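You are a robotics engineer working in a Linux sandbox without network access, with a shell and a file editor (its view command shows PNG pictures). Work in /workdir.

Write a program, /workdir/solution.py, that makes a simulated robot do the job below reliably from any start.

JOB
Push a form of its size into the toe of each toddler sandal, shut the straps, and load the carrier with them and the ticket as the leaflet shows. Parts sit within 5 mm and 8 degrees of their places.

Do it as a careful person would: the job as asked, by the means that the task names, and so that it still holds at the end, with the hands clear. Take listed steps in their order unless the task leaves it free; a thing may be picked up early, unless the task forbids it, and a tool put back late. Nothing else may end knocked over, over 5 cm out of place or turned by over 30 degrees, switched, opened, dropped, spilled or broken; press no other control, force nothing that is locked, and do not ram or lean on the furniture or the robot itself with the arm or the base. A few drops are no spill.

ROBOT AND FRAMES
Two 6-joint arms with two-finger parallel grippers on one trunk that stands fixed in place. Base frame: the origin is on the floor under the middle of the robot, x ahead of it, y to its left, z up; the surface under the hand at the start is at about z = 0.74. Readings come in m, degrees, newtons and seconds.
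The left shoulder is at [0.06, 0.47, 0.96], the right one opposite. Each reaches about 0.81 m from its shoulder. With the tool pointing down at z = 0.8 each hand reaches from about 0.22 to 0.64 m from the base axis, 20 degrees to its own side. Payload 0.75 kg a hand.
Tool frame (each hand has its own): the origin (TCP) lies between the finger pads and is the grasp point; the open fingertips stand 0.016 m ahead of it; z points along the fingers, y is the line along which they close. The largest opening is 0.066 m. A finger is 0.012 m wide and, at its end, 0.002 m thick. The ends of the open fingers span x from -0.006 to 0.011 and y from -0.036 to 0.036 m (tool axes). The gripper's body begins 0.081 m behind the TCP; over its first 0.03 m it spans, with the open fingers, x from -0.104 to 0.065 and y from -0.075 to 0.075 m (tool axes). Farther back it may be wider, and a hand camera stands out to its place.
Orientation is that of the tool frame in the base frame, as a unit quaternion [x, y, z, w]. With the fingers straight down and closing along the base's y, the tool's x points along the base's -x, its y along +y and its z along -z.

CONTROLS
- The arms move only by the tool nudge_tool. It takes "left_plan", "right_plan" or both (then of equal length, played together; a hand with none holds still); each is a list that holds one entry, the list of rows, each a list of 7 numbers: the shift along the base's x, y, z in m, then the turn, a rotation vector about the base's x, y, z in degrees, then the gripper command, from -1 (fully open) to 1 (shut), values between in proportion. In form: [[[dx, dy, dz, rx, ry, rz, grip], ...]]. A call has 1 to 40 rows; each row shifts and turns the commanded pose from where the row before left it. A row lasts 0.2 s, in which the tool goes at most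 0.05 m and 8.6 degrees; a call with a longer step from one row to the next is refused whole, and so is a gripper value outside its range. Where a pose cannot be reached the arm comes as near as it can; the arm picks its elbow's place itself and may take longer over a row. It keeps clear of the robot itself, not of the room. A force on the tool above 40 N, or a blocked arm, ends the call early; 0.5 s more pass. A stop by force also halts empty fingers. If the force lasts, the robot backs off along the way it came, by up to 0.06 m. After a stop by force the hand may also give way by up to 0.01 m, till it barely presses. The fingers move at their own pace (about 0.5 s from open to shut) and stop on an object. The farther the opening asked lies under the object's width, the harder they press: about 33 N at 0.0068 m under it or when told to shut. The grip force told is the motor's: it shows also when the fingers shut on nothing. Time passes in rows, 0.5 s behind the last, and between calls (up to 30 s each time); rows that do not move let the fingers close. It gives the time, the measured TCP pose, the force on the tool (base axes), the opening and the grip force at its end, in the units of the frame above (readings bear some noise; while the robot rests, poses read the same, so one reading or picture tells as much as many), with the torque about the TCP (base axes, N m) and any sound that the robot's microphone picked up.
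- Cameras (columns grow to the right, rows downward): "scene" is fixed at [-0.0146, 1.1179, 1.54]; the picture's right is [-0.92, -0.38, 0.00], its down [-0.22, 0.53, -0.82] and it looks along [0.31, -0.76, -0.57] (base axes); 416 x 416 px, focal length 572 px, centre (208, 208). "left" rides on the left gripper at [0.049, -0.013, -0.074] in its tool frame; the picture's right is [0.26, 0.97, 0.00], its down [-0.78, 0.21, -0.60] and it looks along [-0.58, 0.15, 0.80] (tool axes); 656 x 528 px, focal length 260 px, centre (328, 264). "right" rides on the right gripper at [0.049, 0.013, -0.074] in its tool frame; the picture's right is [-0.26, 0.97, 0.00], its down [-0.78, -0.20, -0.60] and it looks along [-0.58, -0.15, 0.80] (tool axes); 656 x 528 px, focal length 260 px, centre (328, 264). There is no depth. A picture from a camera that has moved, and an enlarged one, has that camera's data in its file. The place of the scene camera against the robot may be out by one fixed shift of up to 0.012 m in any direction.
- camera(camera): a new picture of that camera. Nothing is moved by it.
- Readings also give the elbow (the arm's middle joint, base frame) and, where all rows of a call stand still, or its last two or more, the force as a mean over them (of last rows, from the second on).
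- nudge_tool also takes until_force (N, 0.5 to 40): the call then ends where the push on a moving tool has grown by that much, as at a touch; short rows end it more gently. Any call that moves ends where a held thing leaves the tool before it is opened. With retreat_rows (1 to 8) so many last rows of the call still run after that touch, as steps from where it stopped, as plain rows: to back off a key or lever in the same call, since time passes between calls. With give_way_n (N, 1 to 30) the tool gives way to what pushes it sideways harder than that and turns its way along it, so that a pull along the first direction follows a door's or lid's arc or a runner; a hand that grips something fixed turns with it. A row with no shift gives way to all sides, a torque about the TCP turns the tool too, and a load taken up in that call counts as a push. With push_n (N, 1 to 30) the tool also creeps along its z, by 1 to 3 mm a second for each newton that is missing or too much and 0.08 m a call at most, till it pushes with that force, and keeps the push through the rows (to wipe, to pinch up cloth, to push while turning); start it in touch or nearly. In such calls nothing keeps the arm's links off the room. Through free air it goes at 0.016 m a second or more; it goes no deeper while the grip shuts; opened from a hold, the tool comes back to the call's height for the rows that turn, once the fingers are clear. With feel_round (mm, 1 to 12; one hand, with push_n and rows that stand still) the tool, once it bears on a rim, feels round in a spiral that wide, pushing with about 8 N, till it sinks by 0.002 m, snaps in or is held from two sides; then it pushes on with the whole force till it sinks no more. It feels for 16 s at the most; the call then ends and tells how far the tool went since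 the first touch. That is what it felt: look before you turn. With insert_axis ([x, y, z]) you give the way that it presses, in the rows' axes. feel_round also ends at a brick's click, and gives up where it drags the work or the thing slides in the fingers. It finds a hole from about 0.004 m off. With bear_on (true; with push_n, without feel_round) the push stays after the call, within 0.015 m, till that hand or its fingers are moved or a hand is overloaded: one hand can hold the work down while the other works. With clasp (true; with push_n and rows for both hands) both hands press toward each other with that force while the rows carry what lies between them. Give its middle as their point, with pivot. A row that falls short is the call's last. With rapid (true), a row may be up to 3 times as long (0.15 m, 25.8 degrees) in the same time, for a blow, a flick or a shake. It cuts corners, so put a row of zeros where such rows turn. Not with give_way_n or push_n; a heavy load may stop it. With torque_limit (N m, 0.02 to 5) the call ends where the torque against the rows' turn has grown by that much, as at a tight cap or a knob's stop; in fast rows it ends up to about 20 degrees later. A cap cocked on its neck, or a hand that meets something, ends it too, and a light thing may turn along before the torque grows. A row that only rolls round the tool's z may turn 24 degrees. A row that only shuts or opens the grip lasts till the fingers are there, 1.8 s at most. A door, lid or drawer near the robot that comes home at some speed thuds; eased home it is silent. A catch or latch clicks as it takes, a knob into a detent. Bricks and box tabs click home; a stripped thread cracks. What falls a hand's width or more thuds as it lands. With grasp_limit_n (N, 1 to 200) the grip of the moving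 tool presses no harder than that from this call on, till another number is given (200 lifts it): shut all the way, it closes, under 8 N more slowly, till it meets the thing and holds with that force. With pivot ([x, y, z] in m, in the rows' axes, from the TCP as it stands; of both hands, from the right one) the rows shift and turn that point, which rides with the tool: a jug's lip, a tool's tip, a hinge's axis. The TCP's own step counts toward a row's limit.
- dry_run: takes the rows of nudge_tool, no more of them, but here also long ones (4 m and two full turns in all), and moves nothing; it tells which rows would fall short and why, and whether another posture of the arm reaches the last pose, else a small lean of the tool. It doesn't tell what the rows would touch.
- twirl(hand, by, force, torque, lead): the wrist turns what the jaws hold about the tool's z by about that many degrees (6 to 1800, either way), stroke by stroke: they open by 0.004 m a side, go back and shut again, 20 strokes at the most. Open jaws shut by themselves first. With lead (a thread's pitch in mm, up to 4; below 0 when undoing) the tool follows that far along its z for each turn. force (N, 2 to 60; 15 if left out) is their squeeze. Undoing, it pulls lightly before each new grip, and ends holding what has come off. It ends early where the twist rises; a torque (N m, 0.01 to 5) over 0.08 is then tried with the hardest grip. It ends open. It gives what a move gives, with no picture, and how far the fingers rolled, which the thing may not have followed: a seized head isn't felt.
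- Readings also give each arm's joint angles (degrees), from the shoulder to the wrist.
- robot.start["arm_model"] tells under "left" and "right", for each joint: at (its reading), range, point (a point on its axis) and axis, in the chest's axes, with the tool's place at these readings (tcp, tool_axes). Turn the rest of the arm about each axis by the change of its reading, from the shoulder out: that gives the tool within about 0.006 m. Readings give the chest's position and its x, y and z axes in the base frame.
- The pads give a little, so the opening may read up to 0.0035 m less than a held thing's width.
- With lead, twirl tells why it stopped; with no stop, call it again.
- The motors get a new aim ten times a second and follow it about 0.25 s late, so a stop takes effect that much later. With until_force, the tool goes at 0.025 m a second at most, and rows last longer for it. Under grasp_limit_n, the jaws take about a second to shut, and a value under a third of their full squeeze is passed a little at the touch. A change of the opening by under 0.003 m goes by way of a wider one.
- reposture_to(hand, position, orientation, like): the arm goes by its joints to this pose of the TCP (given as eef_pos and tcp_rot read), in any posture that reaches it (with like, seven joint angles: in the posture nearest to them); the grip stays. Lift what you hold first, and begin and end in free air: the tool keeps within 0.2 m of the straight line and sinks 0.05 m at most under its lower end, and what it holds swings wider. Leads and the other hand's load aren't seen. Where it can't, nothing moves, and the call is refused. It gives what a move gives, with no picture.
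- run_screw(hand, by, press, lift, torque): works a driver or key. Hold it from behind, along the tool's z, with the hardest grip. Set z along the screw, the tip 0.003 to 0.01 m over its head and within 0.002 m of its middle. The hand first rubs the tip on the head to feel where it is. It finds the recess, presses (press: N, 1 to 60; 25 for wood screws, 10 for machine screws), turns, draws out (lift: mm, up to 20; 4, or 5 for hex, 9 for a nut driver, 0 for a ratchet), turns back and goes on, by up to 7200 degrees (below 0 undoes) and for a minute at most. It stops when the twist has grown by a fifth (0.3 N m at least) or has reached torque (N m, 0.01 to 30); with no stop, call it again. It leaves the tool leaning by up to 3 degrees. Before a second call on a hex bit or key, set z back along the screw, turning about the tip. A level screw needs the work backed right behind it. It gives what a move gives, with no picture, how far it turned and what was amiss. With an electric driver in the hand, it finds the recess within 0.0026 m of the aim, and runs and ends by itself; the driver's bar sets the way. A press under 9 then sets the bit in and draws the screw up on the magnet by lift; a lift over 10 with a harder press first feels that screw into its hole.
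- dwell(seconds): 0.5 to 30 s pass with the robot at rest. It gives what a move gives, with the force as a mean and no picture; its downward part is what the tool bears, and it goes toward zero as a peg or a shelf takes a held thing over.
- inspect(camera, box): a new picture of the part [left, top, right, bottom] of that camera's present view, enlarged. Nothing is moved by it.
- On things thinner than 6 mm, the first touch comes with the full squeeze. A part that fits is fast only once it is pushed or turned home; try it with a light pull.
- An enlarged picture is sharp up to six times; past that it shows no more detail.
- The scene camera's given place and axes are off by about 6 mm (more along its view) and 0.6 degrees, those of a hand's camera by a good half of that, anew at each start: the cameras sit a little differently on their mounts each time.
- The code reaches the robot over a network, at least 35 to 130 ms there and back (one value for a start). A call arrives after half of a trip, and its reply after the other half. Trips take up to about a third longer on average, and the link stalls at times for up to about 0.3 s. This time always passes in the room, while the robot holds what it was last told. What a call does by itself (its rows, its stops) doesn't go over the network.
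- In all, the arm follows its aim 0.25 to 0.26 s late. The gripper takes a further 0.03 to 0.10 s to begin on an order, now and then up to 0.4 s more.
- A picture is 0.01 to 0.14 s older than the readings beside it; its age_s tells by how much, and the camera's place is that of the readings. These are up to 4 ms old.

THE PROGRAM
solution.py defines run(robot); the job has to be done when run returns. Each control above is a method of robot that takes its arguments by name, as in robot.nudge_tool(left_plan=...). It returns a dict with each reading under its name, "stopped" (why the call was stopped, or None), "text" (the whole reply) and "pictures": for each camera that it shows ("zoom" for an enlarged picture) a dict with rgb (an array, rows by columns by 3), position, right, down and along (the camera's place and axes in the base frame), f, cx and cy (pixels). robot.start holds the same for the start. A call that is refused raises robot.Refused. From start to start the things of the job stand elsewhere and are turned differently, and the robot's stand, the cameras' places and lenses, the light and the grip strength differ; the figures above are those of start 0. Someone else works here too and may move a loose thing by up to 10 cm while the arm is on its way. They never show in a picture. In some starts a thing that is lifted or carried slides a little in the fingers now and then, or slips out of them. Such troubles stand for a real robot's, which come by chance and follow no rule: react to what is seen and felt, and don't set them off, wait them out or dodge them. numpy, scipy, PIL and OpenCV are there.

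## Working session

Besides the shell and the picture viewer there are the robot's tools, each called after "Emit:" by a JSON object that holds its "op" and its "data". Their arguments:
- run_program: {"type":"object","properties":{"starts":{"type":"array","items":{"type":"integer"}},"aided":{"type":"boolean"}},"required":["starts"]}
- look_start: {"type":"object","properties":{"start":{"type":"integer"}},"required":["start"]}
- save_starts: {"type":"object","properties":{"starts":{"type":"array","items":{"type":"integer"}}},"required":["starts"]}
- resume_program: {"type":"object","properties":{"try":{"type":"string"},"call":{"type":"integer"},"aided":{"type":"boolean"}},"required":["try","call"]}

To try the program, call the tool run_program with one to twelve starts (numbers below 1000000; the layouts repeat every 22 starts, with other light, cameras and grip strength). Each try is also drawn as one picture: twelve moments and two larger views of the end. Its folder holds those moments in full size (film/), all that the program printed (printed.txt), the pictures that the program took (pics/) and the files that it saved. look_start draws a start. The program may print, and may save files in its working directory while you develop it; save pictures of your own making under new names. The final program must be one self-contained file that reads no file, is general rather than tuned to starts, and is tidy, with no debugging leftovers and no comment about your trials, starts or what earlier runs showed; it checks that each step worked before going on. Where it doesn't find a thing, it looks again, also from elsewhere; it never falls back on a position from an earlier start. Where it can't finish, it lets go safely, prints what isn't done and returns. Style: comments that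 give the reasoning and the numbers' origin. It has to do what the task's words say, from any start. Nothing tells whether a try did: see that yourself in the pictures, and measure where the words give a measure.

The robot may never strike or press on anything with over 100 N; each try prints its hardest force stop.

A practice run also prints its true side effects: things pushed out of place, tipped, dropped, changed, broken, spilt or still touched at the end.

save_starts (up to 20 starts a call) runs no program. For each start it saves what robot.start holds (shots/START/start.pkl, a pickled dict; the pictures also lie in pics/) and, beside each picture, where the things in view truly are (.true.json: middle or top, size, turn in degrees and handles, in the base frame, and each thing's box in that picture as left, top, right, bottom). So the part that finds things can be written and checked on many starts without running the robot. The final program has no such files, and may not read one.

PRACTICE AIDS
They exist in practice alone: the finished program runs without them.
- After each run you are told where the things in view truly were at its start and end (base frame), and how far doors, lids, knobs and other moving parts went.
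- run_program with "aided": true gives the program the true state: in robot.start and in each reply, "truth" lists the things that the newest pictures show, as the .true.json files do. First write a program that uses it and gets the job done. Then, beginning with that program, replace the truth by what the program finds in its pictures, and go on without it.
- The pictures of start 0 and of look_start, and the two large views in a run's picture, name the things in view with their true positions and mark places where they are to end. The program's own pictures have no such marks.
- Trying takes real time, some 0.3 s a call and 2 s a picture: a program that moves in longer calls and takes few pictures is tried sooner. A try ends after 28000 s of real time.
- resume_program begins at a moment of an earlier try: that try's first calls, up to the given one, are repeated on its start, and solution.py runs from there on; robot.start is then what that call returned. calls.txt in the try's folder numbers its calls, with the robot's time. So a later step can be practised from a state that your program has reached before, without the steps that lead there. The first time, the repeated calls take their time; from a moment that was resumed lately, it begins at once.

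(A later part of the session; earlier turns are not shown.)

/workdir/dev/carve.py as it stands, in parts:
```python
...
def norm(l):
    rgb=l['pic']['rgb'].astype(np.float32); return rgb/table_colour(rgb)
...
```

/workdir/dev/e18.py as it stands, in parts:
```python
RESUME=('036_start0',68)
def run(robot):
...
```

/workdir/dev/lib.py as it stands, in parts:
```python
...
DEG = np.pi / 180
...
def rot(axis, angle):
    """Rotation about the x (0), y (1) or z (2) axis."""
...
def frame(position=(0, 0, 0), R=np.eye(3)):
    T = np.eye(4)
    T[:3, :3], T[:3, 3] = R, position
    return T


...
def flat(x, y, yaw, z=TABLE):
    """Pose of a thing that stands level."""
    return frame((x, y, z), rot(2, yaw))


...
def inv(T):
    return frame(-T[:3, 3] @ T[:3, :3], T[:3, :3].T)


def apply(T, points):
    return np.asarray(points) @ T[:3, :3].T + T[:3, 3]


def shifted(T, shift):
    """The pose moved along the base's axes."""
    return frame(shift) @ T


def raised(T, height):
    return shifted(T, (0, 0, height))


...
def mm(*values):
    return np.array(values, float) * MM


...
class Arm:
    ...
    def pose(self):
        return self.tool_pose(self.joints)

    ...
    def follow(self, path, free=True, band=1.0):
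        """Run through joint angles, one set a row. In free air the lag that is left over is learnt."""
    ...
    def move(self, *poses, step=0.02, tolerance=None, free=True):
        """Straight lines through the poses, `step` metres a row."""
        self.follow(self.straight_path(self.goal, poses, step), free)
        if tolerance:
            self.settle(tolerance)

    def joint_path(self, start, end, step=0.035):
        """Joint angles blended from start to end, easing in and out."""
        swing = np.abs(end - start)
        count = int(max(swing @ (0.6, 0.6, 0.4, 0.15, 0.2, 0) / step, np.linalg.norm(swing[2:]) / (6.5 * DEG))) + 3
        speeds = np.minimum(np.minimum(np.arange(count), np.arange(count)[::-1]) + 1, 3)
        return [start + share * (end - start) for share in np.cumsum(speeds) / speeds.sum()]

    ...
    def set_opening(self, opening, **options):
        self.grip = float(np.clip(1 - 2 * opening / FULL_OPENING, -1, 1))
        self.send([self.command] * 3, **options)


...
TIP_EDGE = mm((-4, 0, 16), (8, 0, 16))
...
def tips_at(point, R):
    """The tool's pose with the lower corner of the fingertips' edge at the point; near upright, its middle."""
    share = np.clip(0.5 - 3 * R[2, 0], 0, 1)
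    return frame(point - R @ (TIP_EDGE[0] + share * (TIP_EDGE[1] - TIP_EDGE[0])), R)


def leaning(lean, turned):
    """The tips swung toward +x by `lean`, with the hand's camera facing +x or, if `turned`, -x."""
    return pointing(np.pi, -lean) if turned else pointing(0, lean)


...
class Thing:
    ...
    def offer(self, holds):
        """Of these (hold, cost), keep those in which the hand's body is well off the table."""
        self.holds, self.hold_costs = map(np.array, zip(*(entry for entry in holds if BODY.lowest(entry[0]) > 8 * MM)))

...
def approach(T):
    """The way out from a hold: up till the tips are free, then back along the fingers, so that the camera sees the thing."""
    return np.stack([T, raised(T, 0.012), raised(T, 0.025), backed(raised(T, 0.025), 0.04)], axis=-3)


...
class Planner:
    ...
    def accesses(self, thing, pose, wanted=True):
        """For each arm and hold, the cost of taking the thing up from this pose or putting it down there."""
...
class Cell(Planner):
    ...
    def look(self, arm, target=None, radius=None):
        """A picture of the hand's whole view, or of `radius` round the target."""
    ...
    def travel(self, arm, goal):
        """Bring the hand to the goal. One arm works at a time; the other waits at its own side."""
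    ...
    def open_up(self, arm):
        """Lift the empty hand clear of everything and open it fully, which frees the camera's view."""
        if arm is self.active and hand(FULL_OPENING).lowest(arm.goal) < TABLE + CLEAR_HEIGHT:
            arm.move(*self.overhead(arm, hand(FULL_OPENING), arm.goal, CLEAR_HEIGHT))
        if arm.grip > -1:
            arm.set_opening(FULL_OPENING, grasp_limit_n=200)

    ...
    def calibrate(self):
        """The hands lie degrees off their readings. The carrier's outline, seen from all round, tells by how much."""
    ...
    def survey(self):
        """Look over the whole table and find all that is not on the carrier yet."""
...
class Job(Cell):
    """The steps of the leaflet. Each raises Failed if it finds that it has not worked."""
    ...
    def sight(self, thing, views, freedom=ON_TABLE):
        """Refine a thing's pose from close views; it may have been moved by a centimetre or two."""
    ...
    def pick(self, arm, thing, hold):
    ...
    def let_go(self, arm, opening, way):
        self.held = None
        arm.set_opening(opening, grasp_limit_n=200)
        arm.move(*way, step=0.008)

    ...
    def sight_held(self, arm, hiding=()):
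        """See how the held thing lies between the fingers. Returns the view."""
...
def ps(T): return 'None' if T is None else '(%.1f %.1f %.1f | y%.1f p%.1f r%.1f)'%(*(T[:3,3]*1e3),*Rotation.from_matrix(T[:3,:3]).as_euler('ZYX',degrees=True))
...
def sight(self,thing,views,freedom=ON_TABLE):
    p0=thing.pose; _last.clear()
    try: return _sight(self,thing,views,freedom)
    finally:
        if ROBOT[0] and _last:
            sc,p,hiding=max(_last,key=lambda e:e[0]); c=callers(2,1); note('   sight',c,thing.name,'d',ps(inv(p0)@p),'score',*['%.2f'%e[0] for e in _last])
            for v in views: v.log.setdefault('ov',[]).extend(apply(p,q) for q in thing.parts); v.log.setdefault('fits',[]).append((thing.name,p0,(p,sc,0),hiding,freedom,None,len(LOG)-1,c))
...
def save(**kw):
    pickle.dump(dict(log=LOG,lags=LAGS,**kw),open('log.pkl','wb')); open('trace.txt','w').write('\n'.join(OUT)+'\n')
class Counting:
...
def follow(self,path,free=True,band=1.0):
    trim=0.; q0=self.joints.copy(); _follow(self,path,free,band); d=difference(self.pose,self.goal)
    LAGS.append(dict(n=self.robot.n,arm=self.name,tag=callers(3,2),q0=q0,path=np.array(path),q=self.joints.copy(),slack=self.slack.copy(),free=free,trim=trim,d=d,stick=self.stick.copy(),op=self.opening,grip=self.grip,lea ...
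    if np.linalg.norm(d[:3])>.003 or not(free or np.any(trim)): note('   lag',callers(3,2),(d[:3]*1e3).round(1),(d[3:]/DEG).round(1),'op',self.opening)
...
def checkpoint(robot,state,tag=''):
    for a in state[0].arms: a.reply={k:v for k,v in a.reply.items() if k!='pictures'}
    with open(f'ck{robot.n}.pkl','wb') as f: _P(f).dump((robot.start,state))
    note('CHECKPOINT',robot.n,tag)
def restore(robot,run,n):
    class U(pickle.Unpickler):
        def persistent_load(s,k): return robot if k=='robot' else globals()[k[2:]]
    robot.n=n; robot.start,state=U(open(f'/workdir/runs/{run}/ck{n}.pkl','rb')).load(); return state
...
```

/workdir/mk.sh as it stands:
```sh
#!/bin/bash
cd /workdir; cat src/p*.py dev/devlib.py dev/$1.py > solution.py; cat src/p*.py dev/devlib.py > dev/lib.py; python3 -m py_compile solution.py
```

```bash
cd /workdir && cat > dev/e19.py <<'E'
RESUME=('036_start0',68)
def run(robot):
    robot=Counting(robot)
    try:
        j,_=restore(robot,*RESUME)
        form=sorted(j.forms,key=lambda f:j.accesses(f,f.pose).min())[0]
        form.offer((tips_at(mm(0,0,0),leaning(l*DEG,t)),0) for l,t in [(20,0),(-20,1)])
        c=j.accesses(form,form.pose); k,i=np.unravel_index(c.argmin(),c.shape); arm=j.arms[k]; hold=form.holds[i]
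        j.travel(arm, approach(form.pose @ hold)[-1]); j.sight(form, [j.look(arm)])
        arm.set_opening(.06,grasp_limit_n=8); arm.move(raised(form.pose@hold,.02),step=.01,tolerance=.001)
        corner=TIP_EDGE[np.argmin(apply(hold,TIP_EDGE)[:,2])]; print('lower corner',corner,'hold',ps(hold))
        for x in -8,-18,-1,6:
            out=[]
            for z in 18,13,9,6,3,1,-1:
                arm.set_opening(.058); arm.move(form.pose@frame(mm(x,0,z))@hold,step=.004); arm.set_opening(0)
                p=apply(inv(form.pose)@arm.pose,corner)*1e3; out.append('(%.0f %.1f):%.1f'%(p[0],p[2],arm.opening*1e3))
            print(*out)
        arm.set_opening(.062); j.open_up(arm)
    except Exception as e: print('FAILED',repr(e))
    finally: save()
E
./mk.sh e19
```

```text
(no output)
```

Emit:
{"op": "resume_program", "data": {"try": "036_start0", "call": 68}}

```text
start 0: the program ran to its end; ended at 387 s after 75 calls; force stops 0; side effects: none; picture: runs/039_start0/film.png
truly, at the start (base frame, m): sandal carrier middle [0.554, 0.085, 0.754], turned -90.0 degrees; pink left toddler sandal middle [0.39, -0.281, 0.77], turned -10.0 degrees; large toe form middle [0.307, 0.271, 0.757], turned 121.0 degrees; pink right toddler sandal middle [0.514, 0.456, 0.77], turned -176.0 degrees; large toe form middle [0.349, -0.017, 0.757], turned 155.0 degrees; yellow left toddler sandal middle [0.562, -0.236, 0.767], turned 8.0 degrees; small toe form middle [0.358, 0.087, 0.756], turned 38.0 degrees; yellow right toddler sandal middle [0.353, 0.456, 0.767], turned 149.0 degrees; small toe form middle [0.346, -0.131, 0.756], turned 69.0 degrees; lot ticket middle [0.741, -0.185, 0.785], turned -58.0 degrees; pink left toddler sandal strap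 middle [0.455, -0.278, 0.797], turned to 95.1 degrees (shut 0.0, open 125.0); yellow right toddler sandal strap middle [0.394, 0.415, 0.79], turned to 95.1 degrees (shut 0.0, open 125.0); yellow left toddler sandal strap middle [0.616, -0.214, 0.791], turned to 95.0 degrees (shut 0.0, open 125.0); pink right toddler sandal strap middle [0.578, 0.446, 0.796], turned to 95.1 degrees (shut 0.0, open 125.0)
truly, at the end (base frame, m): sandal carrier middle [0.554, 0.085, 0.754], turned -90.0 degrees; pink left toddler sandal middle [0.39, -0.281, 0.77], turned -10.0 degrees; large toe form middle [0.313, 0.27, 0.757], turned 123.0 degrees; pink right toddler sandal middle [0.514, 0.456, 0.77], turned -176.0 degrees; large toe form middle [0.349, -0.017, 0.757], turned 155.0 degrees; yellow left toddler sandal middle [0.562, -0.236, 0.767], turned 8.0 degrees; small toe form middle [0.358, 0.087, 0.756], turned 38.0 degrees; yellow right toddler sandal middle [0.353, 0.456, 0.767], turned 149.0 degrees; small toe form middle [0.346, -0.131, 0.756], turned 69.0 degrees; lot ticket middle [0.741, -0.185, 0.785], turned -58.0 degrees; yellow right toddler sandal strap middle [0.394, 0.415, 0.79], turned to 95.1 degrees (shut 0.0, open 125.0); pink right toddler sandal strap middle [0.578, 0.446, 0.796], turned to 95.1 degrees (shut 0.0, open 125.0); pink left toddler sandal strap middle [0.455, -0.278, 0.797], turned to 95.1 degrees (shut 0.0, open 125.0)
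truly, parts that move: pink left toddler sandal strap turns from 0 (shut) to 125 (open) degrees: 95.1 at the start, 95.1 to 95.1 on the way, 95.1 at the end; yellow right toddler sandal strap turns from 0 (shut) to 125 (open) degrees: 95.1 at the start, 95.1 to 95.1 on the way, 95.1 at the end; yellow left toddler sandal strap turns from 0 (shut) to 125 (open) degrees: 95 at the start, 95 to 95 on the way, 95 at the end; pink right toddler sandal strap turns from 0 (shut) to 125 (open) degrees: 95.1 at the start, 95.1 to 95.1 on the way, 95.1 at the end
lower corner [0.008 0.    0.016] hold (2.0 0.0 17.8 | y180.0 p20.0 r180.0)
(-8 20.5):29.2 (-7 14.1):39.6 (-11 9.9):42.3 (-7 5.4):45.9 (-9 3.2):47.5 (-8 1.3):49.0 (-8 0.0):49.6
(-21 21.8):31.1 (-16 11.9):38.8 (-19 8.5):41.1 (-18 4.2):44.5 (-18 1.6):46.5 (-18 -0.2):48.0 (-18 -1.4):48.7
(-0 25.4):12.9 (-2 12.4):39.6 (-2 8.9):42.5 (1 4.1):45.2 (-1 2.8):47.0 (-0 0.3):48.6 (-3 -1.0):50.1
FAILED Failed('the left arm was stopped: stopped in row 3 (left hand): the held thing left the tool; the commanded pose is now the measured one')
```

```bash
cd /workdir && cat > dev/e20.py <<'E'
RESUME=('036_start0',68)
def run(robot):
    robot=Counting(robot)
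    try:
        if RESUME: j,_=restore(robot,*RESUME)
        else: j=Job(robot); j.calibrate(); j.survey(); checkpoint(robot,(j,0))
        for form in [j.sandals[1]]+j.forms:
            if isinstance(form,Form):
                form.held_opening=(0.02,0.06)
                form.offer((tips_at(mm(-6*form.scale,0,0),leaning(l*DEG,t)),0) for l,t in [(20,0),(-20,1)])
            c=j.accesses(form,form.pose)+(0 if isinstance(form,Form) else form.hold_costs); k,i=np.unravel_index(c.argmin(),c.shape); arm=j.arms[k]; ops=[]; hold=form.holds[i]
            def rec(tag):
                ops.append('%s %.1f'%(tag,arm.opening*1e3))
                if isinstance(form,Sandal): j.sight_held(arm); ops.append(ps(inv(hold@inv(j.hold)))+'\n')
            try:
                j.pick(arm,form,hold); rec('pick')
                T=raised(arm.goal,0.07); arm.move(T); rec('up')
                for n in range(2): arm.move(shifted(T,(0,0.03,0)),shifted(T,(0,-0.03,0)),T,shifted(T,(0,0.03,0)),shifted(T,(0,-0.03,0)),T,step=0.012); rec('shift')
                for n in range(2):
                    q=arm.wanted.copy(); arm.follow(arm.joint_path(q,q-np.sign(q[5])*np.array([0,0,0,0,0,120*DEG]))); arm.follow(arm.joint_path(arm.wanted,q)); rec('spin')
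                for n in range(2): arm.move(T@frame(R=rot(0,.25)),T@frame(R=rot(0,-.25)),T); rec('roll')
                arm.move(raised(j.source@j.hold,0.0),step=0.01,free=False); form.pose=j.source; j.let_go(arm,form.approach_opening,approach(j.source@j.hold)[1:])
                print(form.name,arm.name,*ops)
            except Failed as e:
                print(form.name,arm.name,*ops,'LOST',str(e)[26:70],arm.opening); j.held=None; arm.set_opening(.066)
    except Exception as e: print('FAILED',repr(e))
    finally: save()
E
./mk.sh e20
```

```text
(no output)
```

Emit:
{"op": "resume_program", "data": {"try": "036_start0", "call": 68}}

```text
start 0: the program ran to its end; ended at 513 s after 95 calls; force stops 0; side effects: none; picture: runs/040_start0/film.png
truly, at the start (base frame, m): sandal carrier middle [0.554, 0.085, 0.754], turned -90.0 degrees; pink left toddler sandal middle [0.39, -0.281, 0.77], turned -10.0 degrees; large toe form middle [0.307, 0.271, 0.757], turned 121.0 degrees; pink right toddler sandal middle [0.514, 0.456, 0.77], turned -176.0 degrees; large toe form middle [0.349, -0.017, 0.757], turned 155.0 degrees; yellow left toddler sandal middle [0.562, -0.236, 0.767], turned 8.0 degrees; small toe form middle [0.358, 0.087, 0.756], turned 38.0 degrees; yellow right toddler sandal middle [0.353, 0.456, 0.767], turned 149.0 degrees; small toe form middle [0.346, -0.131, 0.756], turned 69.0 degrees; lot ticket middle [0.741, -0.185, 0.785], turned -58.0 degrees; pink left toddler sandal strap middle [0.455, -0.278, 0.797], turned to 95.1 degrees (shut 0.0, open 125.0); yellow right toddler sandal strap middle [0.394, 0.415, 0.79], turned to 95.1 degrees (shut 0.0, open 125.0); yellow left toddler sandal strap middle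 [0.616, -0.214, 0.791], turned to 95.0 degrees (shut 0.0, open 125.0); pink right toddler sandal strap middle [0.578, 0.446, 0.796], turned to 95.1 degrees (shut 0.0, open 125.0)
truly, at the end (base frame, m): sandal carrier middle [0.554, 0.085, 0.754], turned -90.0 degrees; pink left toddler sandal middle [0.39, -0.281, 0.77], turned -10.0 degrees; large toe form middle [0.303, 0.321, 0.757], turned 93.0 degrees; pink right toddler sandal middle [0.513, 0.453, 0.77], turned -175.0 degrees; large toe form middle [0.274, -0.072, 0.749], turned 119.0 degrees; yellow left toddler sandal middle [0.562, -0.236, 0.767], turned 8.0 degrees; small toe form middle [0.386, 0.063, 0.748], turned 151.0 degrees; yellow right toddler sandal middle [0.353, 0.456, 0.767], turned 149.0 degrees; small toe form middle [0.345, -0.132, 0.756], turned 69.0 degrees; lot ticket middle [0.741, -0.185, 0.785], turned -58.0 degrees; yellow right toddler sandal strap middle [0.394, 0.415, 0.79], turned to 95.1 degrees (shut 0.0, open 125.0); pink left toddler sandal strap middle [0.455, -0.278, 0.797], turned to 95.1 degrees (shut 0.0, open 125.0); yellow left toddler sandal strap middle [0.616, -0.214, 0.791], turned to 95.0 degrees (shut 0.0, open 125.0); leaflet middle [0.793, 0.106, 0.873], turned -89.0 degrees; pink right toddler sandal strap middle [0.578, 0.443, 0.795], turned to 97.5 degrees (shut 0.0, open 125.0)
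truly, parts that move: pink left toddler sandal strap turns from 0 (shut) to 125 (open) degrees: 95.1 at the start, 95.1 to 95.1 on the way, 95.1 at the end; yellow right toddler sandal strap turns from 0 (shut) to 125 (open) degrees: 95.1 at the start, 95.1 to 95.1 on the way, 95.1 at the end; yellow left toddler sandal strap turns from 0 (shut) to 125 (open) degrees: 95 at the start, 95 to 95 on the way, 95 at the end; pink right toddler sandal strap turns from 0 (shut) to 125 (open) degrees: 95.1 at the start, 95.1 to 97.5 on the way, 97.5 at the end
sandal 24 R left pick 3.4 (0.3 -0.4 -1.5 | y-0.2 p-0.4 r0.2)
 up 3.4 (0.5 -0.5 -1.3 | y-0.5 p-0.8 r0.2)
 shift 3.4 (0.7 -0.4 -1.2 | y-0.5 p-0.9 r0.3)
 shift 3.0 (-0.3 -0.0 -1.2 | y-0.6 p0.2 r1.0)
 spin 3.0 (-0.7 0.0 -1.4 | y-0.6 p0.9 r1.3)
 spin 3.0 (-0.8 0.1 -1.5 | y-0.6 p1.0 r1.4)
 roll 3.0 (-1.0 0.2 -1.6 | y-0.5 p1.3 r1.5)
 roll 3.0 (-1.0 0.2 -1.6 | y-0.4 p1.5 r1.4)

form 24 left pick 49.9 up 49.9 shift 49.5 shift 49.5 LOST stopped in row 5 (left hand): the held thing 0.0411
form 24 left pick 50.2 up 50.2 shift 49.9 shift 49.9 LOST stopped in row 12 (left hand): the held thin 0.0392
form 21 right pick 45.8 up 45.8 shift 45.8 shift 45.8 spin 45.8 spin 45.8 roll 45.8 roll 45.8
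form 21 left pick 44.1 up 44.1 LOST stopped in row 25 (left hand): the held thin 0.0335
```

```bash
cd /workdir && sed -i "s/^RESUME=.*/RESUME=None/; s/ops.append(ps(inv(hold@inv(j.hold)))+'.n')/ops.append('[%.1f %.1f]'%(gap(hold,j.hold)[0]*1e3,gap(hold,j.hold)[1]\/DEG))/; s/ops.append('%s %.1f'%(tag,arm.opening\*1e3))/ops.append('%s %.1f\/%.0f'%(tag[:2],arm.opening*1e3,arm.reply[arm.name+'_gripper_force']))/" dev/e20.py && sed -i "s/^                print(form.name,arm.name,\*ops)/                note(form.name,arm.name,*ops,'@@')/; s/^                print(form.name,arm.name,\*ops,'LOST'/                note(form.name,arm.name,*ops,'@@ LOST'/" dev/e20.py && ./mk.sh e20
```

```text
(no output)
```

Emit:
{"op": "run_program", "data": {"starts": [1,2,4,5,6,7,22]}}

```text
start 1: the program ran to its end; ended at 560 s after 166 calls; force stops 0; side effects: none; picture: runs/041_start1/film.png
truly, at the start (base frame, m): sandal carrier middle [0.585, 0.023, 0.754], turned -87.0 degrees; pink left toddler sandal middle [0.402, -0.355, 0.77], turned 178.0 degrees; large toe form middle [0.403, 0.188, 0.757], turned -93.0 degrees; pink right toddler sandal middle [0.556, 0.408, 0.77], turned 1.0 degrees; large toe form middle [0.385, -0.057, 0.757], turned 81.0 degrees; yellow left toddler sandal middle [0.63, -0.315, 0.767], turned -8.0 degrees; small toe form middle [0.345, 0.065, 0.756], turned -115.0 degrees; yellow right toddler sandal middle [0.363, 0.376, 0.767], turned -111.0 degrees; small toe form middle [0.4, -0.165, 0.756], turned 86.0 degrees; lot ticket middle [0.737, -0.292, 0.785], turned -85.0 degrees; pink left toddler sandal strap middle [0.338, -0.368, 0.797], turned to 95.1 degrees (shut 0.0, open 125.0); yellow right toddler sandal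 strap middle [0.396, 0.424, 0.79], turned to 95.1 degrees (shut 0.0, open 125.0); pink right toddler sandal strap middle [0.493, 0.422, 0.796], turned to 95.1 degrees (shut 0.0, open 125.0)
truly, at the end (base frame, m): sandal carrier middle [0.585, 0.023, 0.754], turned -87.0 degrees; pink left toddler sandal middle [0.402, -0.355, 0.77], turned 178.0 degrees; large toe form middle [0.402, 0.186, 0.757], turned -93.0 degrees; pink right toddler sandal middle [0.636, 0.349, 0.77], turned 24.0 degrees; large toe form middle [0.383, -0.058, 0.757], turned 81.0 degrees; yellow left toddler sandal middle [0.63, -0.315, 0.767], turned -8.0 degrees; small toe form middle [0.344, 0.064, 0.756], turned -115.0 degrees; yellow right toddler sandal middle [0.363, 0.376, 0.767], turned -111.0 degrees; small toe form middle [0.4, -0.164, 0.756], turned 86.0 degrees; lot ticket middle [0.737, -0.292, 0.785], turned -85.0 degrees; pink left toddler sandal strap middle [0.338, -0.368, 0.797], turned to 95.1 degrees (shut 0.0, open 125.0); pink right toddler sandal strap middle [0.559, 0.331, 0.777], turned to 125.0 degrees (shut 0.0, open 125.0); yellow right toddler sandal strap middle [0.396, 0.424, 0.79], turned to 95.1 degrees (shut 0.0, open 125.0)
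truly, parts that move: pink left toddler sandal strap turns from 0 (shut) to 125 (open) degrees: 95.1 at the start, 95.1 to 95.1 on the way, 95.1 at the end; yellow right toddler sandal strap turns from 0 (shut) to 125 (open) degrees: 95.1 at the start, 95.1 to 95.1 on the way, 95.1 at the end; pink right toddler sandal strap turns from 0 (shut) to 125 (open) degrees: 95.1 at the start, 95.1 to 125 on the way, 125 at the end; yellow left toddler sandal strap turns from 0 (shut) to 125 (open) degrees: 95 at the start, 95 to 95 on the way, 95 at the end

start 2: the program ran to its end; ended at 517 s after 161 calls; force stops 0; side effects: none; picture: runs/041_start2/film.png
truly, at the start (base frame, m): sandal carrier middle [0.542, -0.053, 0.754], turned -85.0 degrees; pink left toddler sandal middle [0.431, -0.451, 0.77], turned 155.0 degrees; large toe form middle [0.343, 0.112, 0.757], turned -10.0 degrees; pink right toddler sandal middle [0.493, 0.367, 0.77], turned 19.0 degrees; large toe form middle [0.32, -0.16, 0.757], turned -83.0 degrees; yellow left toddler sandal middle [0.573, -0.482, 0.767], turned 169.0 degrees; small toe form middle [0.316, -0.049, 0.756], turned 147.0 degrees; yellow right toddler sandal middle [0.337, 0.32, 0.767], turned -171.0 degrees; small toe form middle [0.324, -0.27, 0.756], turned 150.0 degrees; lot ticket middle [0.676, -0.394, 0.785], turned -67.0 degrees; pink left toddler sandal strap middle [0.367, -0.438, 0.797], turned to 95.1 degrees (shut 0.0, open 125.0); yellow left toddler sandal strap middle [0.515, -0.485, 0.791], turned to 95.1 degrees (shut 0.0, open 125.0); yellow right toddler sandal strap middle [0.395, 0.316, 0.79], turned to 95.1 degrees (shut 0.0, open 125.0); pink right toddler sandal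 strap middle [0.428, 0.361, 0.796], turned to 95.1 degrees (shut 0.0, open 125.0); ticket stand middle [0.676, -0.394, 0.752], turned -67.0 degrees
truly, at the end (base frame, m): sandal carrier middle [0.542, -0.053, 0.754], turned -85.0 degrees; pink left toddler sandal middle [0.431, -0.451, 0.77], turned 155.0 degrees; large toe form middle [0.342, 0.113, 0.757], turned -10.0 degrees; pink right toddler sandal middle [0.49, 0.367, 0.77], turned 18.0 degrees; large toe form middle [0.351, -0.14, 0.749], turned -119.0 degrees; yellow left toddler sandal middle [0.573, -0.482, 0.767], turned 169.0 degrees; small toe form middle [0.317, -0.052, 0.756], turned 149.0 degrees; yellow right toddler sandal middle [0.337, 0.32, 0.767], turned -171.0 degrees; small toe form middle [0.319, -0.25, 0.756], turned 164.0 degrees; lot ticket middle [0.676, -0.394, 0.785], turned -67.0 degrees; pink left toddler sandal strap middle [0.367, -0.438, 0.797], turned to 95.1 degrees (shut 0.0, open 125.0); yellow right toddler sandal strap middle [0.395, 0.316, 0.79], turned to 95.1 degrees (shut 0.0, open 125.0); yellow left toddler sandal strap middle [0.515, -0.485, 0.791], turned to 95.1 degrees (shut 0.0, open 125.0); pink right toddler sandal strap middle [0.424, 0.362, 0.795], turned to 96.5 degrees (shut 0.0, open 125.0)
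truly, parts that move: pink left toddler sandal strap turns from 0 (shut) to 125 (open) degrees: 95.1 at the start, 95.1 to 95.1 on the way, 95.1 at the end; yellow left toddler sandal strap turns from 0 (shut) to 125 (open) degrees: 95.1 at the start, 95.1 to 95.1 on the way, 95.1 at the end; yellow right toddler sandal strap turns from 0 (shut) to 125 (open) degrees: 95.1 at the start, 95.1 to 95.1 on the way, 95.1 at the end; pink right toddler sandal strap turns from 0 (shut) to 125 (open) degrees: 95.1 at the start, 95.1 to 96.5 on the way, 96.5 at the end

start 4: the program ran to its end; ended at 532 s after 162 calls; force stops 0; side effects: none; picture: runs/041_start4/film.png
truly, at the start (base frame, m): sandal carrier middle [0.584, 0.013, 0.754], turned -98.0 degrees; pink left toddler sandal middle [0.424, -0.366, 0.77], turned -9.0 degrees; large toe form middle [0.389, 0.192, 0.757], turned 19.0 degrees; pink right toddler sandal middle [0.668, 0.358, 0.77], turned 152.0 degrees; large toe form middle [0.358, -0.082, 0.757], turned 40.0 degrees; yellow left toddler sandal middle [0.618, -0.413, 0.767], turned -164.0 degrees; small toe form middle [0.352, 0.091, 0.756], turned 176.0 degrees; yellow right toddler sandal middle [0.465, 0.413, 0.767], turned -15.0 degrees; small toe form middle [0.384, -0.194, 0.756], turned -100.0 degrees; lot ticket middle [0.782, -0.31, 0.785], turned -62.0 degrees; pink left toddler sandal strap middle [0.489, -0.36, 0.797], turned to 95.1 degrees (shut 0.0, open 125.0); yellow right toddler sandal strap middle [0.414, 0.441, 0.79], turned to 95.1 degrees (shut 0.0, open 125.0)
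truly, at the end (base frame, m): sandal carrier middle [0.584, 0.013, 0.754], turned -98.0 degrees; pink left toddler sandal middle [0.424, -0.366, 0.77], turned -9.0 degrees; large toe form middle [0.389, 0.194, 0.757], turned 19.0 degrees; pink right toddler sandal middle [0.667, 0.361, 0.77], turned 154.0 degrees; large toe form middle [0.358, -0.08, 0.757], turned 40.0 degrees; yellow left toddler sandal middle [0.618, -0.413, 0.767], turned -164.0 degrees; small toe form middle [0.354, 0.094, 0.756], turned 176.0 degrees; yellow right toddler sandal middle [0.465, 0.413, 0.767], turned -15.0 degrees; small toe form middle [0.384, -0.192, 0.756], turned -100.0 degrees; lot ticket middle [0.782, -0.31, 0.785], turned -62.0 degrees; pink left toddler sandal strap middle [0.489, -0.36, 0.797], turned to 95.1 degrees (shut 0.0, open 125.0); yellow left toddler sandal strap middle [0.567, -0.442, 0.791], turned to 95.1 degrees (shut 0.0, open 125.0); pink right toddler sandal strap middle [0.728, 0.314, 0.781], turned to 120.0 degrees (shut 0.0, open 125.0)
truly, parts that move: pink left toddler sandal strap turns from 0 (shut) to 125 (open) degrees: 95.1 at the start, 95.1 to 95.1 on the way, 95.1 at the end; yellow right toddler sandal strap turns from 0 (shut) to 125 (open) degrees: 95.1 at the start, 95.1 to 95.1 on the way, 95.1 at the end; yellow left toddler sandal strap turns from 0 (shut) to 125 (open) degrees: 95.1 at the start, 95.1 to 95.1 on the way, 95.1 at the end; pink right toddler sandal strap turns from 0 (shut) to 125 (open) degrees: 95.1 at the start, 95.1 to 120 on the way, 120 at the end

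start 5: the program ran to its end; ended at 601 s after 181 calls; force stops 0; side effects: none; picture: runs/041_start5/film.png
truly, at the start (base frame, m): sandal carrier middle [0.584, 0.02, 0.754], turned -97.0 degrees; pink left toddler sandal middle [0.416, -0.379, 0.77], turned 7.0 degrees; large toe form middle [0.318, 0.185, 0.757], turned -48.0 degrees; pink right toddler sandal middle [0.635, 0.368, 0.77], turned 139.0 degrees; large toe form middle [0.386, -0.069, 0.757], turned 34.0 degrees; yellow left toddler sandal middle [0.661, -0.445, 0.767], turned -115.0 degrees; small toe form middle [0.365, 0.062, 0.756], turned 133.0 degrees; yellow right toddler sandal middle [0.441, 0.355, 0.767], turned -136.0 degrees; small toe form middle [0.368, -0.215, 0.756], turned -143.0 degrees; lot ticket middle [0.575, -0.313, 0.785], turned -121.0 degrees; pink left toddler sandal strap middle [0.477, -0.356, 0.797], turned to 95.1 degrees (shut 0.0, open 125.0); ticket stand middle [0.575, -0.313, 0.752], turned -121.0 degrees; yellow right toddler sandal strap middle [0.492, 0.384, 0.79], turned to 95.1 degrees (shut 0.0, open 125.0); pink right toddler sandal strap middle [0.673, 0.315, 0.796], turned to 95.1 degrees (shut 0.0, open 125.0)
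truly, at the end (base frame, m): sandal carrier middle [0.584, 0.02, 0.754], turned -97.0 degrees; pink left toddler sandal middle [0.416, -0.379, 0.77], turned 7.0 degrees; large toe form middle [0.32, 0.183, 0.757], turned -47.0 degrees; pink right toddler sandal middle [0.638, 0.372, 0.77], turned 138.0 degrees; large toe form middle [0.386, -0.067, 0.757], turned 35.0 degrees; yellow left toddler sandal middle [0.661, -0.445, 0.767], turned -115.0 degrees; small toe form middle [0.366, 0.063, 0.756], turned 133.0 degrees; yellow right toddler sandal middle [0.441, 0.355, 0.767], turned -136.0 degrees; small toe form middle [0.367, -0.217, 0.756], turned -143.0 degrees; lot ticket middle [0.575, -0.313, 0.785], turned -121.0 degrees; yellow right toddler sandal strap middle [0.492, 0.384, 0.79], turned to 95.1 degrees (shut 0.0, open 125.0); pink left toddler sandal strap middle [0.477, -0.356, 0.797], turned to 95.1 degrees (shut 0.0, open 125.0); pink right toddler sandal strap middle [0.684, 0.311, 0.78], turned to 121.4 degrees (shut 0.0, open 125.0); ticket stand middle [0.575, -0.313, 0.752], turned -121.0 degrees
truly, parts that move: pink left toddler sandal strap turns from 0 (shut) to 125 (open) degrees: 95.1 at the start, 95.1 to 95.1 on the way, 95.1 at the end; yellow right toddler sandal strap turns from 0 (shut) to 125 (open) degrees: 95.1 at the start, 95.1 to 95.1 on the way, 95.1 at the end; pink right toddler sandal strap turns from 0 (shut) to 125 (open) degrees: 95.1 at the start, 95.1 to 121.4 on the way, 121.4 at the end; yellow left toddler sandal strap turns from 0 (shut) to 125 (open) degrees: 95.1 at the start, 95.1 to 95.1 on the way, 95.1 at the end

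start 6: the program ran to its end; ended at 528 s after 164 calls; force stops 0; side effects: none; picture: runs/041_start6/film.png
truly, at the start (base frame, m): sandal carrier middle [0.531, -0.095, 0.754], turned -88.0 degrees; pink left toddler sandal middle [0.321, -0.478, 0.77], turned 19.0 degrees; large toe form middle [0.337, 0.14, 0.757], turned 180.0 degrees; pink right toddler sandal middle [0.577, 0.229, 0.77], turned -84.0 degrees; large toe form middle [0.327, -0.126, 0.757], turned 30.0 degrees; yellow left toddler sandal middle [0.509, -0.411, 0.767], turned 8.0 degrees; small toe form middle [0.327, 0.007, 0.756], turned 102.0 degrees; yellow right toddler sandal middle [0.376, 0.281, 0.767], turned -28.0 degrees; lot ticket middle [0.616, -0.46, 0.785], turned -54.0 degrees; yellow left toddler sandal strap middle [0.563, -0.389, 0.791], turned to 95.1 degrees (shut 0.0, open 125.0); pink left toddler sandal strap middle [0.376, -0.442, 0.797], turned to 95.1 degrees (shut 0.0, open 125.0); ticket stand middle [0.616, -0.46, 0.752], turned -54.0 degrees; yellow right toddler sandal strap middle [0.333, 0.32, 0.79], turned to 95.1 degrees (shut 0.0, open 125.0); pink right toddler sandal strap middle [0.585, 0.294, 0.796], turned to 95.1 degrees (shut 0.0, open 125.0); roll of size stickers middle [0.83, -0.455, 0.753], turned -90.0 degrees; roll of size stickers middle [0.845, -0.36, 0.753], turned -90.0 degrees
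truly, at the end (base frame, m): sandal carrier middle [0.531, -0.095, 0.754], turned -88.0 degrees; pink left toddler sandal middle [0.321, -0.478, 0.77], turned 19.0 degrees; large toe form middle [0.336, 0.156, 0.757], turned -165.0 degrees; pink right toddler sandal middle [0.575, 0.229, 0.77], turned -84.0 degrees; large toe form middle [0.324, -0.123, 0.757], turned 30.0 degrees; yellow left toddler sandal middle [0.509, -0.411, 0.767], turned 8.0 degrees; small toe form middle [0.328, 0.005, 0.756], turned 101.0 degrees; yellow right toddler sandal middle [0.376, 0.281, 0.767], turned -28.0 degrees; small toe form middle [0.35, -0.292, 0.756], turned -137.0 degrees; lot ticket middle [0.616, -0.46, 0.785], turned -54.0 degrees; pink left toddler sandal strap middle [0.376, -0.442, 0.797], turned to 95.1 degrees (shut 0.0, open 125.0); yellow right toddler sandal strap middle [0.333, 0.32, 0.79], turned to 95.1 degrees (shut 0.0, open 125.0); pink right toddler sandal strap middle [0.583, 0.294, 0.795], turned to 96.0 degrees (shut 0.0, open 125.0); yellow left toddler sandal strap middle [0.563, -0.389, 0.791], turned to 95.1 degrees (shut 0.0, open 125.0)
truly, parts that move: yellow left toddler sandal strap turns from 0 (shut) to 125 (open) degrees: 95.1 at the start, 95.1 to 95.1 on the way, 95.1 at the end; pink left toddler sandal strap turns from 0 (shut) to 125 (open) degrees: 95.1 at the start, 95.1 to 95.1 on the way, 95.1 at the end; yellow right toddler sandal strap turns from 0 (shut) to 125 (open) degrees: 95.1 at the start, 95.1 to 95.1 on the way, 95.1 at the end; pink right toddler sandal strap turns from 0 (shut) to 125 (open) degrees: 95.1 at the start, 95.1 to 96 on the way, 96 at the end

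start 7: the program ran to its end; ended at 485 s after 156 calls; force stops 0; side effects: st form pink l on the floor; picture: runs/041_start7/film.png
truly, at the start (base frame, m): sandal carrier middle [0.535, 0.038, 0.754], turned -96.0 degrees; pink left toddler sandal middle [0.349, -0.32, 0.77], turned 149.0 degrees; large toe form middle [0.338, 0.247, 0.757], turned -103.0 degrees; pink right toddler sandal middle [0.488, 0.417, 0.77], turned -98.0 degrees; large toe form middle [0.325, 0.029, 0.757], turned -4.0 degrees; yellow left toddler sandal middle [0.538, -0.27, 0.767], turned 116.0 degrees; small toe form middle [0.308, 0.151, 0.756], turned -121.0 degrees; yellow right toddler sandal middle [0.319, 0.426, 0.767], turned 160.0 degrees; small toe form middle [0.322, -0.092, 0.756], turned 106.0 degrees; lot ticket middle [0.699, -0.248, 0.785], turned -100.0 degrees; yellow left toddler sandal strap middle [0.501, -0.225, 0.791], turned to 95.1 degrees (shut 0.0, open 125.0); pink left toddler sandal strap middle [0.287, -0.301, 0.797], turned to 95.1 degrees (shut 0.0, open 125.0); yellow right toddler sandal strap middle [0.367, 0.393, 0.79], turned to 95.1 degrees (shut 0.0, open 125.0)
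truly, at the end (base frame, m): sandal carrier middle [0.535, 0.038, 0.754], turned -96.0 degrees; pink left toddler sandal middle [0.349, -0.32, 0.77], turned 149.0 degrees; pink right toddler sandal middle [0.489, 0.417, 0.77], turned -98.0 degrees; large toe form middle [0.326, 0.017, 0.757], turned -3.0 degrees; yellow left toddler sandal middle [0.538, -0.27, 0.767], turned 116.0 degrees; small toe form middle [0.307, 0.148, 0.756], turned -121.0 degrees; yellow right toddler sandal middle [0.309, 0.445, 0.767], turned 161.0 degrees; small toe form middle [0.401, -0.07, 0.75], turned 175.0 degrees; lot ticket middle [0.699, -0.248, 0.785], turned -100.0 degrees; yellow left toddler sandal strap middle [0.501, -0.225, 0.791], turned to 95.1 degrees (shut 0.0, open 125.0); pink left toddler sandal strap middle [0.287, -0.301, 0.797], turned to 95.1 degrees (shut 0.0, open 125.0); yellow right toddler sandal strap middle [0.346, 0.417, 0.797], turned to 73.9 degrees (shut 0.0, open 125.0); pink right toddler sandal strap middle [0.512, 0.478, 0.795], turned to 96.2 degrees (shut 0.0, open 125.0); ticket stand middle [0.699, -0.248, 0.752], turned -100.0 degrees
truly, parts that move: yellow left toddler sandal strap turns from 0 (shut) to 125 (open) degrees: 95.1 at the start, 95.1 to 95.1 on the way, 95.1 at the end; pink left toddler sandal strap turns from 0 (shut) to 125 (open) degrees: 95.1 at the start, 95.1 to 95.1 on the way, 95.1 at the end; yellow right toddler sandal strap turns from 0 (shut) to 125 (open) degrees: 95.1 at the start, 73.9 to 95.1 on the way, 73.9 at the end; pink right toddler sandal strap turns from 0 (shut) to 125 (open) degrees: 95.1 at the start, 95.1 to 96.2 on the way, 96.2 at the end

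start 22: the program ran to its end; ended at 480 s after 151 calls; force stops 0; side effects: none; picture: runs/041_start22/film.png
truly, at the start (base frame, m): sandal carrier middle [0.554, 0.085, 0.754], turned -90.0 degrees; pink left toddler sandal middle [0.39, -0.281, 0.77], turned -10.0 degrees; large toe form middle [0.307, 0.271, 0.757], turned 121.0 degrees; pink right toddler sandal middle [0.514, 0.456, 0.77], turned -176.0 degrees; large toe form middle [0.349, -0.017, 0.757], turned 155.0 degrees; yellow left toddler sandal middle [0.562, -0.236, 0.767], turned 8.0 degrees; small toe form middle [0.358, 0.087, 0.756], turned 38.0 degrees; yellow right toddler sandal middle [0.353, 0.456, 0.767], turned 149.0 degrees; small toe form middle [0.346, -0.131, 0.756], turned 69.0 degrees; lot ticket middle [0.741, -0.185, 0.785], turned -58.0 degrees; pink left toddler sandal strap middle [0.455, -0.278, 0.797], turned to 95.1 degrees (shut 0.0, open 125.0); yellow right toddler sandal strap middle [0.394, 0.415, 0.79], turned to 95.1 degrees (shut 0.0, open 125.0); yellow left toddler sandal strap middle [0.616, -0.214, 0.791], turned to 95.0 degrees (shut 0.0, open 125.0); pink right toddler sandal strap middle [0.578, 0.446, 0.796], turned to 95.1 degrees (shut 0.0, open 125.0)
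truly, at the end (base frame, m): sandal carrier middle [0.554, 0.085, 0.754], turned -90.0 degrees; pink left toddler sandal middle [0.39, -0.281, 0.77], turned -10.0 degrees; large toe form middle [0.306, 0.272, 0.757], turned 121.0 degrees; pink right toddler sandal middle [0.513, 0.457, 0.77], turned -175.0 degrees; large toe form middle [0.351, -0.018, 0.757], turned 154.0 degrees; yellow left toddler sandal middle [0.562, -0.236, 0.767], turned 8.0 degrees; small toe form middle [0.359, 0.087, 0.756], turned 39.0 degrees; yellow right toddler sandal middle [0.353, 0.456, 0.767], turned 149.0 degrees; small toe form middle [0.306, -0.178, 0.756], turned 44.0 degrees; lot ticket middle [0.741, -0.185, 0.785], turned -58.0 degrees; yellow right toddler sandal strap middle [0.394, 0.415, 0.79], turned to 95.1 degrees (shut 0.0, open 125.0); pink left toddler sandal strap middle [0.455, -0.278, 0.797], turned to 95.1 degrees (shut 0.0, open 125.0); yellow left toddler sandal strap middle [0.616, -0.214, 0.791], turned to 95.0 degrees (shut 0.0, open 125.0); pink right toddler sandal strap middle [0.581, 0.448, 0.792], turned to 101.8 degrees (shut 0.0, open 125.0); leaflet middle [0.793, 0.106, 0.873], turned -89.0 degrees
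truly, parts that move: pink left toddler sandal strap turns from 0 (shut) to 125 (open) degrees: 95.1 at the start, 95.1 to 95.1 on the way, 95.1 at the end; yellow right toddler sandal strap turns from 0 (shut) to 125 (open) degrees: 95.1 at the start, 95.1 to 95.1 on the way, 95.1 at the end; yellow left toddler sandal strap turns from 0 (shut) to 125 (open) degrees: 95 at the start, 95 to 95 on the way, 95 at the end; pink right toddler sandal strap turns from 0 (shut) to 125 (open) degrees: 95.1 at the start, 95.1 to 101.8 on the way, 101.8 at the end
```

```bash
cd /workdir; for d in runs/041_*; do echo $d; grep "@@" $d/trace.txt | cut -c10-260; done
```

```text
runs/041_start1
sandal 24 R left @@ LOST ween the fingers 0.026
form 24 left pi 49.5/7 up 49.5/7 sh 49.5/7 sh 49.5/7 sp 49.5/7 sp 49.5/7 ro 49.5/7 ro 49.4/7 @@
form 24 right pi 49.9/8 up 49.9/7 sh 49.9/7 sh 49.8/7 sp 49.8/7 sp 49.8/8 ro 49.8/7 ro 49.7/7 @@
form 21 right pi 46.1/7 up 46.1/7 sh 46.1/6 sh 45.8/6 sp 45.8/7 sp 45.8/7 ro 46.4/7 ro 46.1/7 @@
form 21 left pi 44.3/7 up 44.3/8 sh 44.3/7 sh 44.3/7 sp 44.3/6 sp 44.2/8 ro 44.2/7 ro 44.1/7 @@
runs/041_start2
sandal 24 R left pi 3.5/33 [1.3 0.3] up 3.5/33 [1.9 0.3] sh 3.3/33 [2.2 0.2] sh 3.3/33 [2.3 0.2] sp 3.5/33 [2.5 0.4] sp 3.5/33 [2.5 0.5] ro 3.5/33 [2.3 0.4] ro 3.5/32 [2.4 0.6] @@
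form 24 right pi 51.0/8 up 51.0/7 sh 51.0/8 sh 51.0/7 @@ LOST  stopped in row 16 (right hand): the held th 0.0395
form 24 left pi 51.0/8 up 51.0/7 sh 51.0/7 sh 51.0/7 sp 51.0/7 sp 51.0/8 ro 51.0/7 ro 50.8/7 @@
form 21 right @@ LOST  stopped in row 6 (right hand): the held thi 0.0587
form 21 left pi 46.0/8 up 46.0/8 sh 46.0/8 sh 46.0/8 sp 46.0/8 sp 46.0/8 ro 45.6/8 ro 45.6/7 @@
runs/041_start22
sandal 24 R left pi 3.4/31 [0.6 0.6] up 4.4/31 [2.2 2.0] sh 4.4/31 [2.5 2.8] sh 4.4/31 [2.3 3.0] sp 3.7/31 [2.3 3.3] sp 3.7/31 [2.2 3.5] ro 3.7/30 [2.1 3.9] ro 4.3/31 [1.8 4.6] @@
form 24 left pi 50.1/6 up 50.1/6 sh 50.2/6 sh 50.2/6 sp 50.2/6 sp 50.2/5 ro 50.1/5 ro 50.1/6 @@
form 24 left pi 51.1/8 up 51.1/8 sh 50.8/8 sh 50.8/8 sp 50.8/8 sp 50.8/8 ro 50.8/8 ro 50.8/8 @@
form 21 right @@ LOST t was 0.0661
form 21 left pi 43.7/6 up 43.7/6 sh 43.7/6 sh 43.7/6 sp 43.7/6 sp 43.7/7 ro 43.7/6 ro 43.7/6 @@
runs/041_start4
sandal 24 R left pi 2.9/33 [1.4 1.7] up 2.9/33 [2.0 1.9] sh 2.9/33 [2.2 2.0] sh 2.9/33 [2.3 2.1] sp 2.9/33 [2.3 2.1] sp 2.9/33 [2.3 2.2] @@ LOST along its way 0.0029
form 24 left pi 51.0/9 up 51.0/8 sh 51.0/8 sh 51.0/8 sp 51.0/8 sp 51.0/7 ro 51.0/8 ro 51.0/8 @@
form 24 right pi 51.2/8 up 51.2/8 sh 51.2/8 sh 51.2/8 sp 51.0/8 sp 51.0/8 ro 51.0/8 ro 51.0/7 @@
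form 21 right pi 45.4/9 up 45.4/8 sh 45.4/9 sh 45.4/9 sp 45.4/9 sp 45.4/8 ro 45.4/9 ro 45.4/9 @@
form 21 left pi 44.0/8 up 44.0/7 sh 44.0/8 sh 43.9/8 sp 43.9/7 sp 43.9/7 ro 44.1/7 ro 44.1/7 @@
runs/041_start5
sandal 24 R left pi 3.4/24 [2.2 1.8] up 3.4/24 [2.5 1.8] sh 3.4/24 [2.6 1.8] sh 3.4/24 [2.7 1.9] sp 3.4/24 [2.6 1.9] sp 3.4/24 [2.7 1.8] @@ LOST along its way 0.0034
form 24 left pi 51.2/7 up 51.2/6 sh 51.2/7 sh 51.2/6 sp 51.2/7 sp 51.2/6 ro 51.0/6 ro 50.8/7 @@
form 24 right pi 50.1/7 up 50.1/7 sh 50.1/7 sh 49.8/7 sp 49.8/7 sp 49.8/7 ro 49.7/6 ro 49.4/7 @@
form 21 right pi 46.5/7 up 46.5/7 sh 46.5/7 sh 46.5/6 sp 46.5/7 sp 46.4/6 ro 46.4/6 ro 46.3/7 @@
form 21 left pi 46.1/7 up 46.1/7 sh 46.1/6 sh 46.1/7 sp 46.0/7 sp 46.0/7 ro 46.1/7 ro 46.0/6 @@
runs/041_start6
sandal 24 R left pi 3.8/27 [0.7 0.4] up 3.8/27 [1.0 0.3] sh 3.8/27 [1.1 0.4] sh 3.8/26 [1.0 0.5] sp 3.8/28 [1.0 0.4] sp 3.8/27 [1.1 0.4] ro 3.8/27 [0.9 0.5] ro 3.8/27 [1.0 0.6] @@
form 24 right pi 50.7/6 up 50.7/6 sh 50.7/6 sh 50.7/6 sp 50.7/6 sp 50.9/5 ro 50.9/5 ro 50.9/6 @@
form 24 left @@ LOST stopped in row 6 (left hand): the held thing 0.0644
form 21 right pi 46.2/5 up 46.2/4 sh 46.2/6 sh 46.2/5 sp 46.2/6 sp 46.2/5 ro 46.2/5 ro 46.4/4 @@
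form 21 left pi 44.4/5 up 44.4/5 sh 44.4/6 sh 44.4/6 sp 44.4/6 sp 44.4/5 ro 44.1/5 ro 44.2/5 @@
runs/041_start7
sandal 24 R left pi 3.4/28 [2.1 1.3] up 3.4/28 [2.2 1.3] sh 3.4/28 [2.4 1.1] sh 3.4/28 [2.4 1.1] sp 3.5/28 [2.7 1.9] sp 3.5/28 [0.4 1.5] ro 3.4/28 [0.5 1.8] ro 3.4/28 [0.7 2.0] @@
form 24 left pi 50.3/7 up 50.3/6 sh 50.3/7 sh 50.3/6 @@ LOST stopped in row 8 (left hand): the held thing 0.0397
form 24 right pi 50.5/6 up 50.5/6 sh 50.2/6 sh 50.2/6 sp 50.2/5 sp 49.9/6 ro 49.9/5 ro 49.8/5 @@ LOST  stopped in row 6 (right hand): the held thi 0.0403
form 21 left pi 45.5/8 up 45.5/7 sh 45.5/7 sh 45.5/7 sp 45.5/7 sp 45.1/6 ro 44.7/6 ro 44.6/5 @@
form 21 right pi 46.4/7 up 46.4/7 sh 45.9/7 @@ LOST  stopped in row 6 (right hand): the held thi 0.0355
```

```bash
cd /workdir && cat > dev/e21.py <<'E'
RESUME=('036_start0',68)
def run(robot):
    robot=Counting(robot)
    try:
        if RESUME: j,_=restore(robot,*RESUME)
        else: j=Job(robot); j.calibrate(); j.survey(); checkpoint(robot,(j,0))
        forms=sorted(j.forms,key=lambda f:j.accesses(f,f.pose).min()); form=forms[0]
        for force,x,lean in [(8,-6,20)]*4+[(8,-13,20)]*2+[(8,-10,0)]*2:
            form.held_opening=(0.02,0.06); form.grip_force=force
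            form.offer((tips_at(mm(x*form.scale,0,1),leaning(l*DEG,t)),0) for l,t in [(lean,0),(-lean,1)])
            c=j.accesses(form,form.pose)[0]; i=c.argmin(); arm=j.arms[0]; ops=[]; hold=form.holds[i]
            head=lambda: '%.0f'%(((np.arctan2(arm.pose[1,1],arm.pose[0,1])/DEG)+90)%180-90)
            try:
                j.pick(arm,form,hold); T=raised(arm.goal,-0.018); arm.move(T); ops.append(head()+':%.1f'%(arm.opening*1e3)); s=1 if arm.wanted[5]<0 else -1; last=arm.opening
                for a in [*range(15,151,15),*range(135,-1,-15)]:
                    arm.move(frame(T[:3,3],rot(2,s*a*DEG)@T[:3,:3]))
                    if abs(arm.opening-last)>.00015: ops.append(head()+':%.1f'%(arm.opening*1e3)); last=arm.opening
                arm.move(raised(j.source@j.hold,0.0),step=0.01,free=False); form.pose=j.source; j.let_go(arm,form.approach_opening,approach(j.source@j.hold)[1:])
                print(force,x,lean,*ops)
            except Failed as e:
                print(force,x,lean,*ops,'LOST at',head(),str(e)[26:70],arm.opening); j.held=None; arm.set_opening(.066); j.open_up(arm); j.look(arm)
                T=[t for t in robot.truth if 'toe form' in t['name']]; t=min(T,key=lambda t:np.linalg.norm(np.subtract(t['centre'],form.pose[:3,3])))
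                if t['tilt']>10: print('flipped'); forms.remove(form); form=forms[0]
                else: form.pose=flat(*t['centre'][:2],(t['yaw']+90)*DEG)
    except Exception as e: print('FAILED',repr(e))
    finally: save()
E
./mk.sh e21
```

```text
(no output)
```

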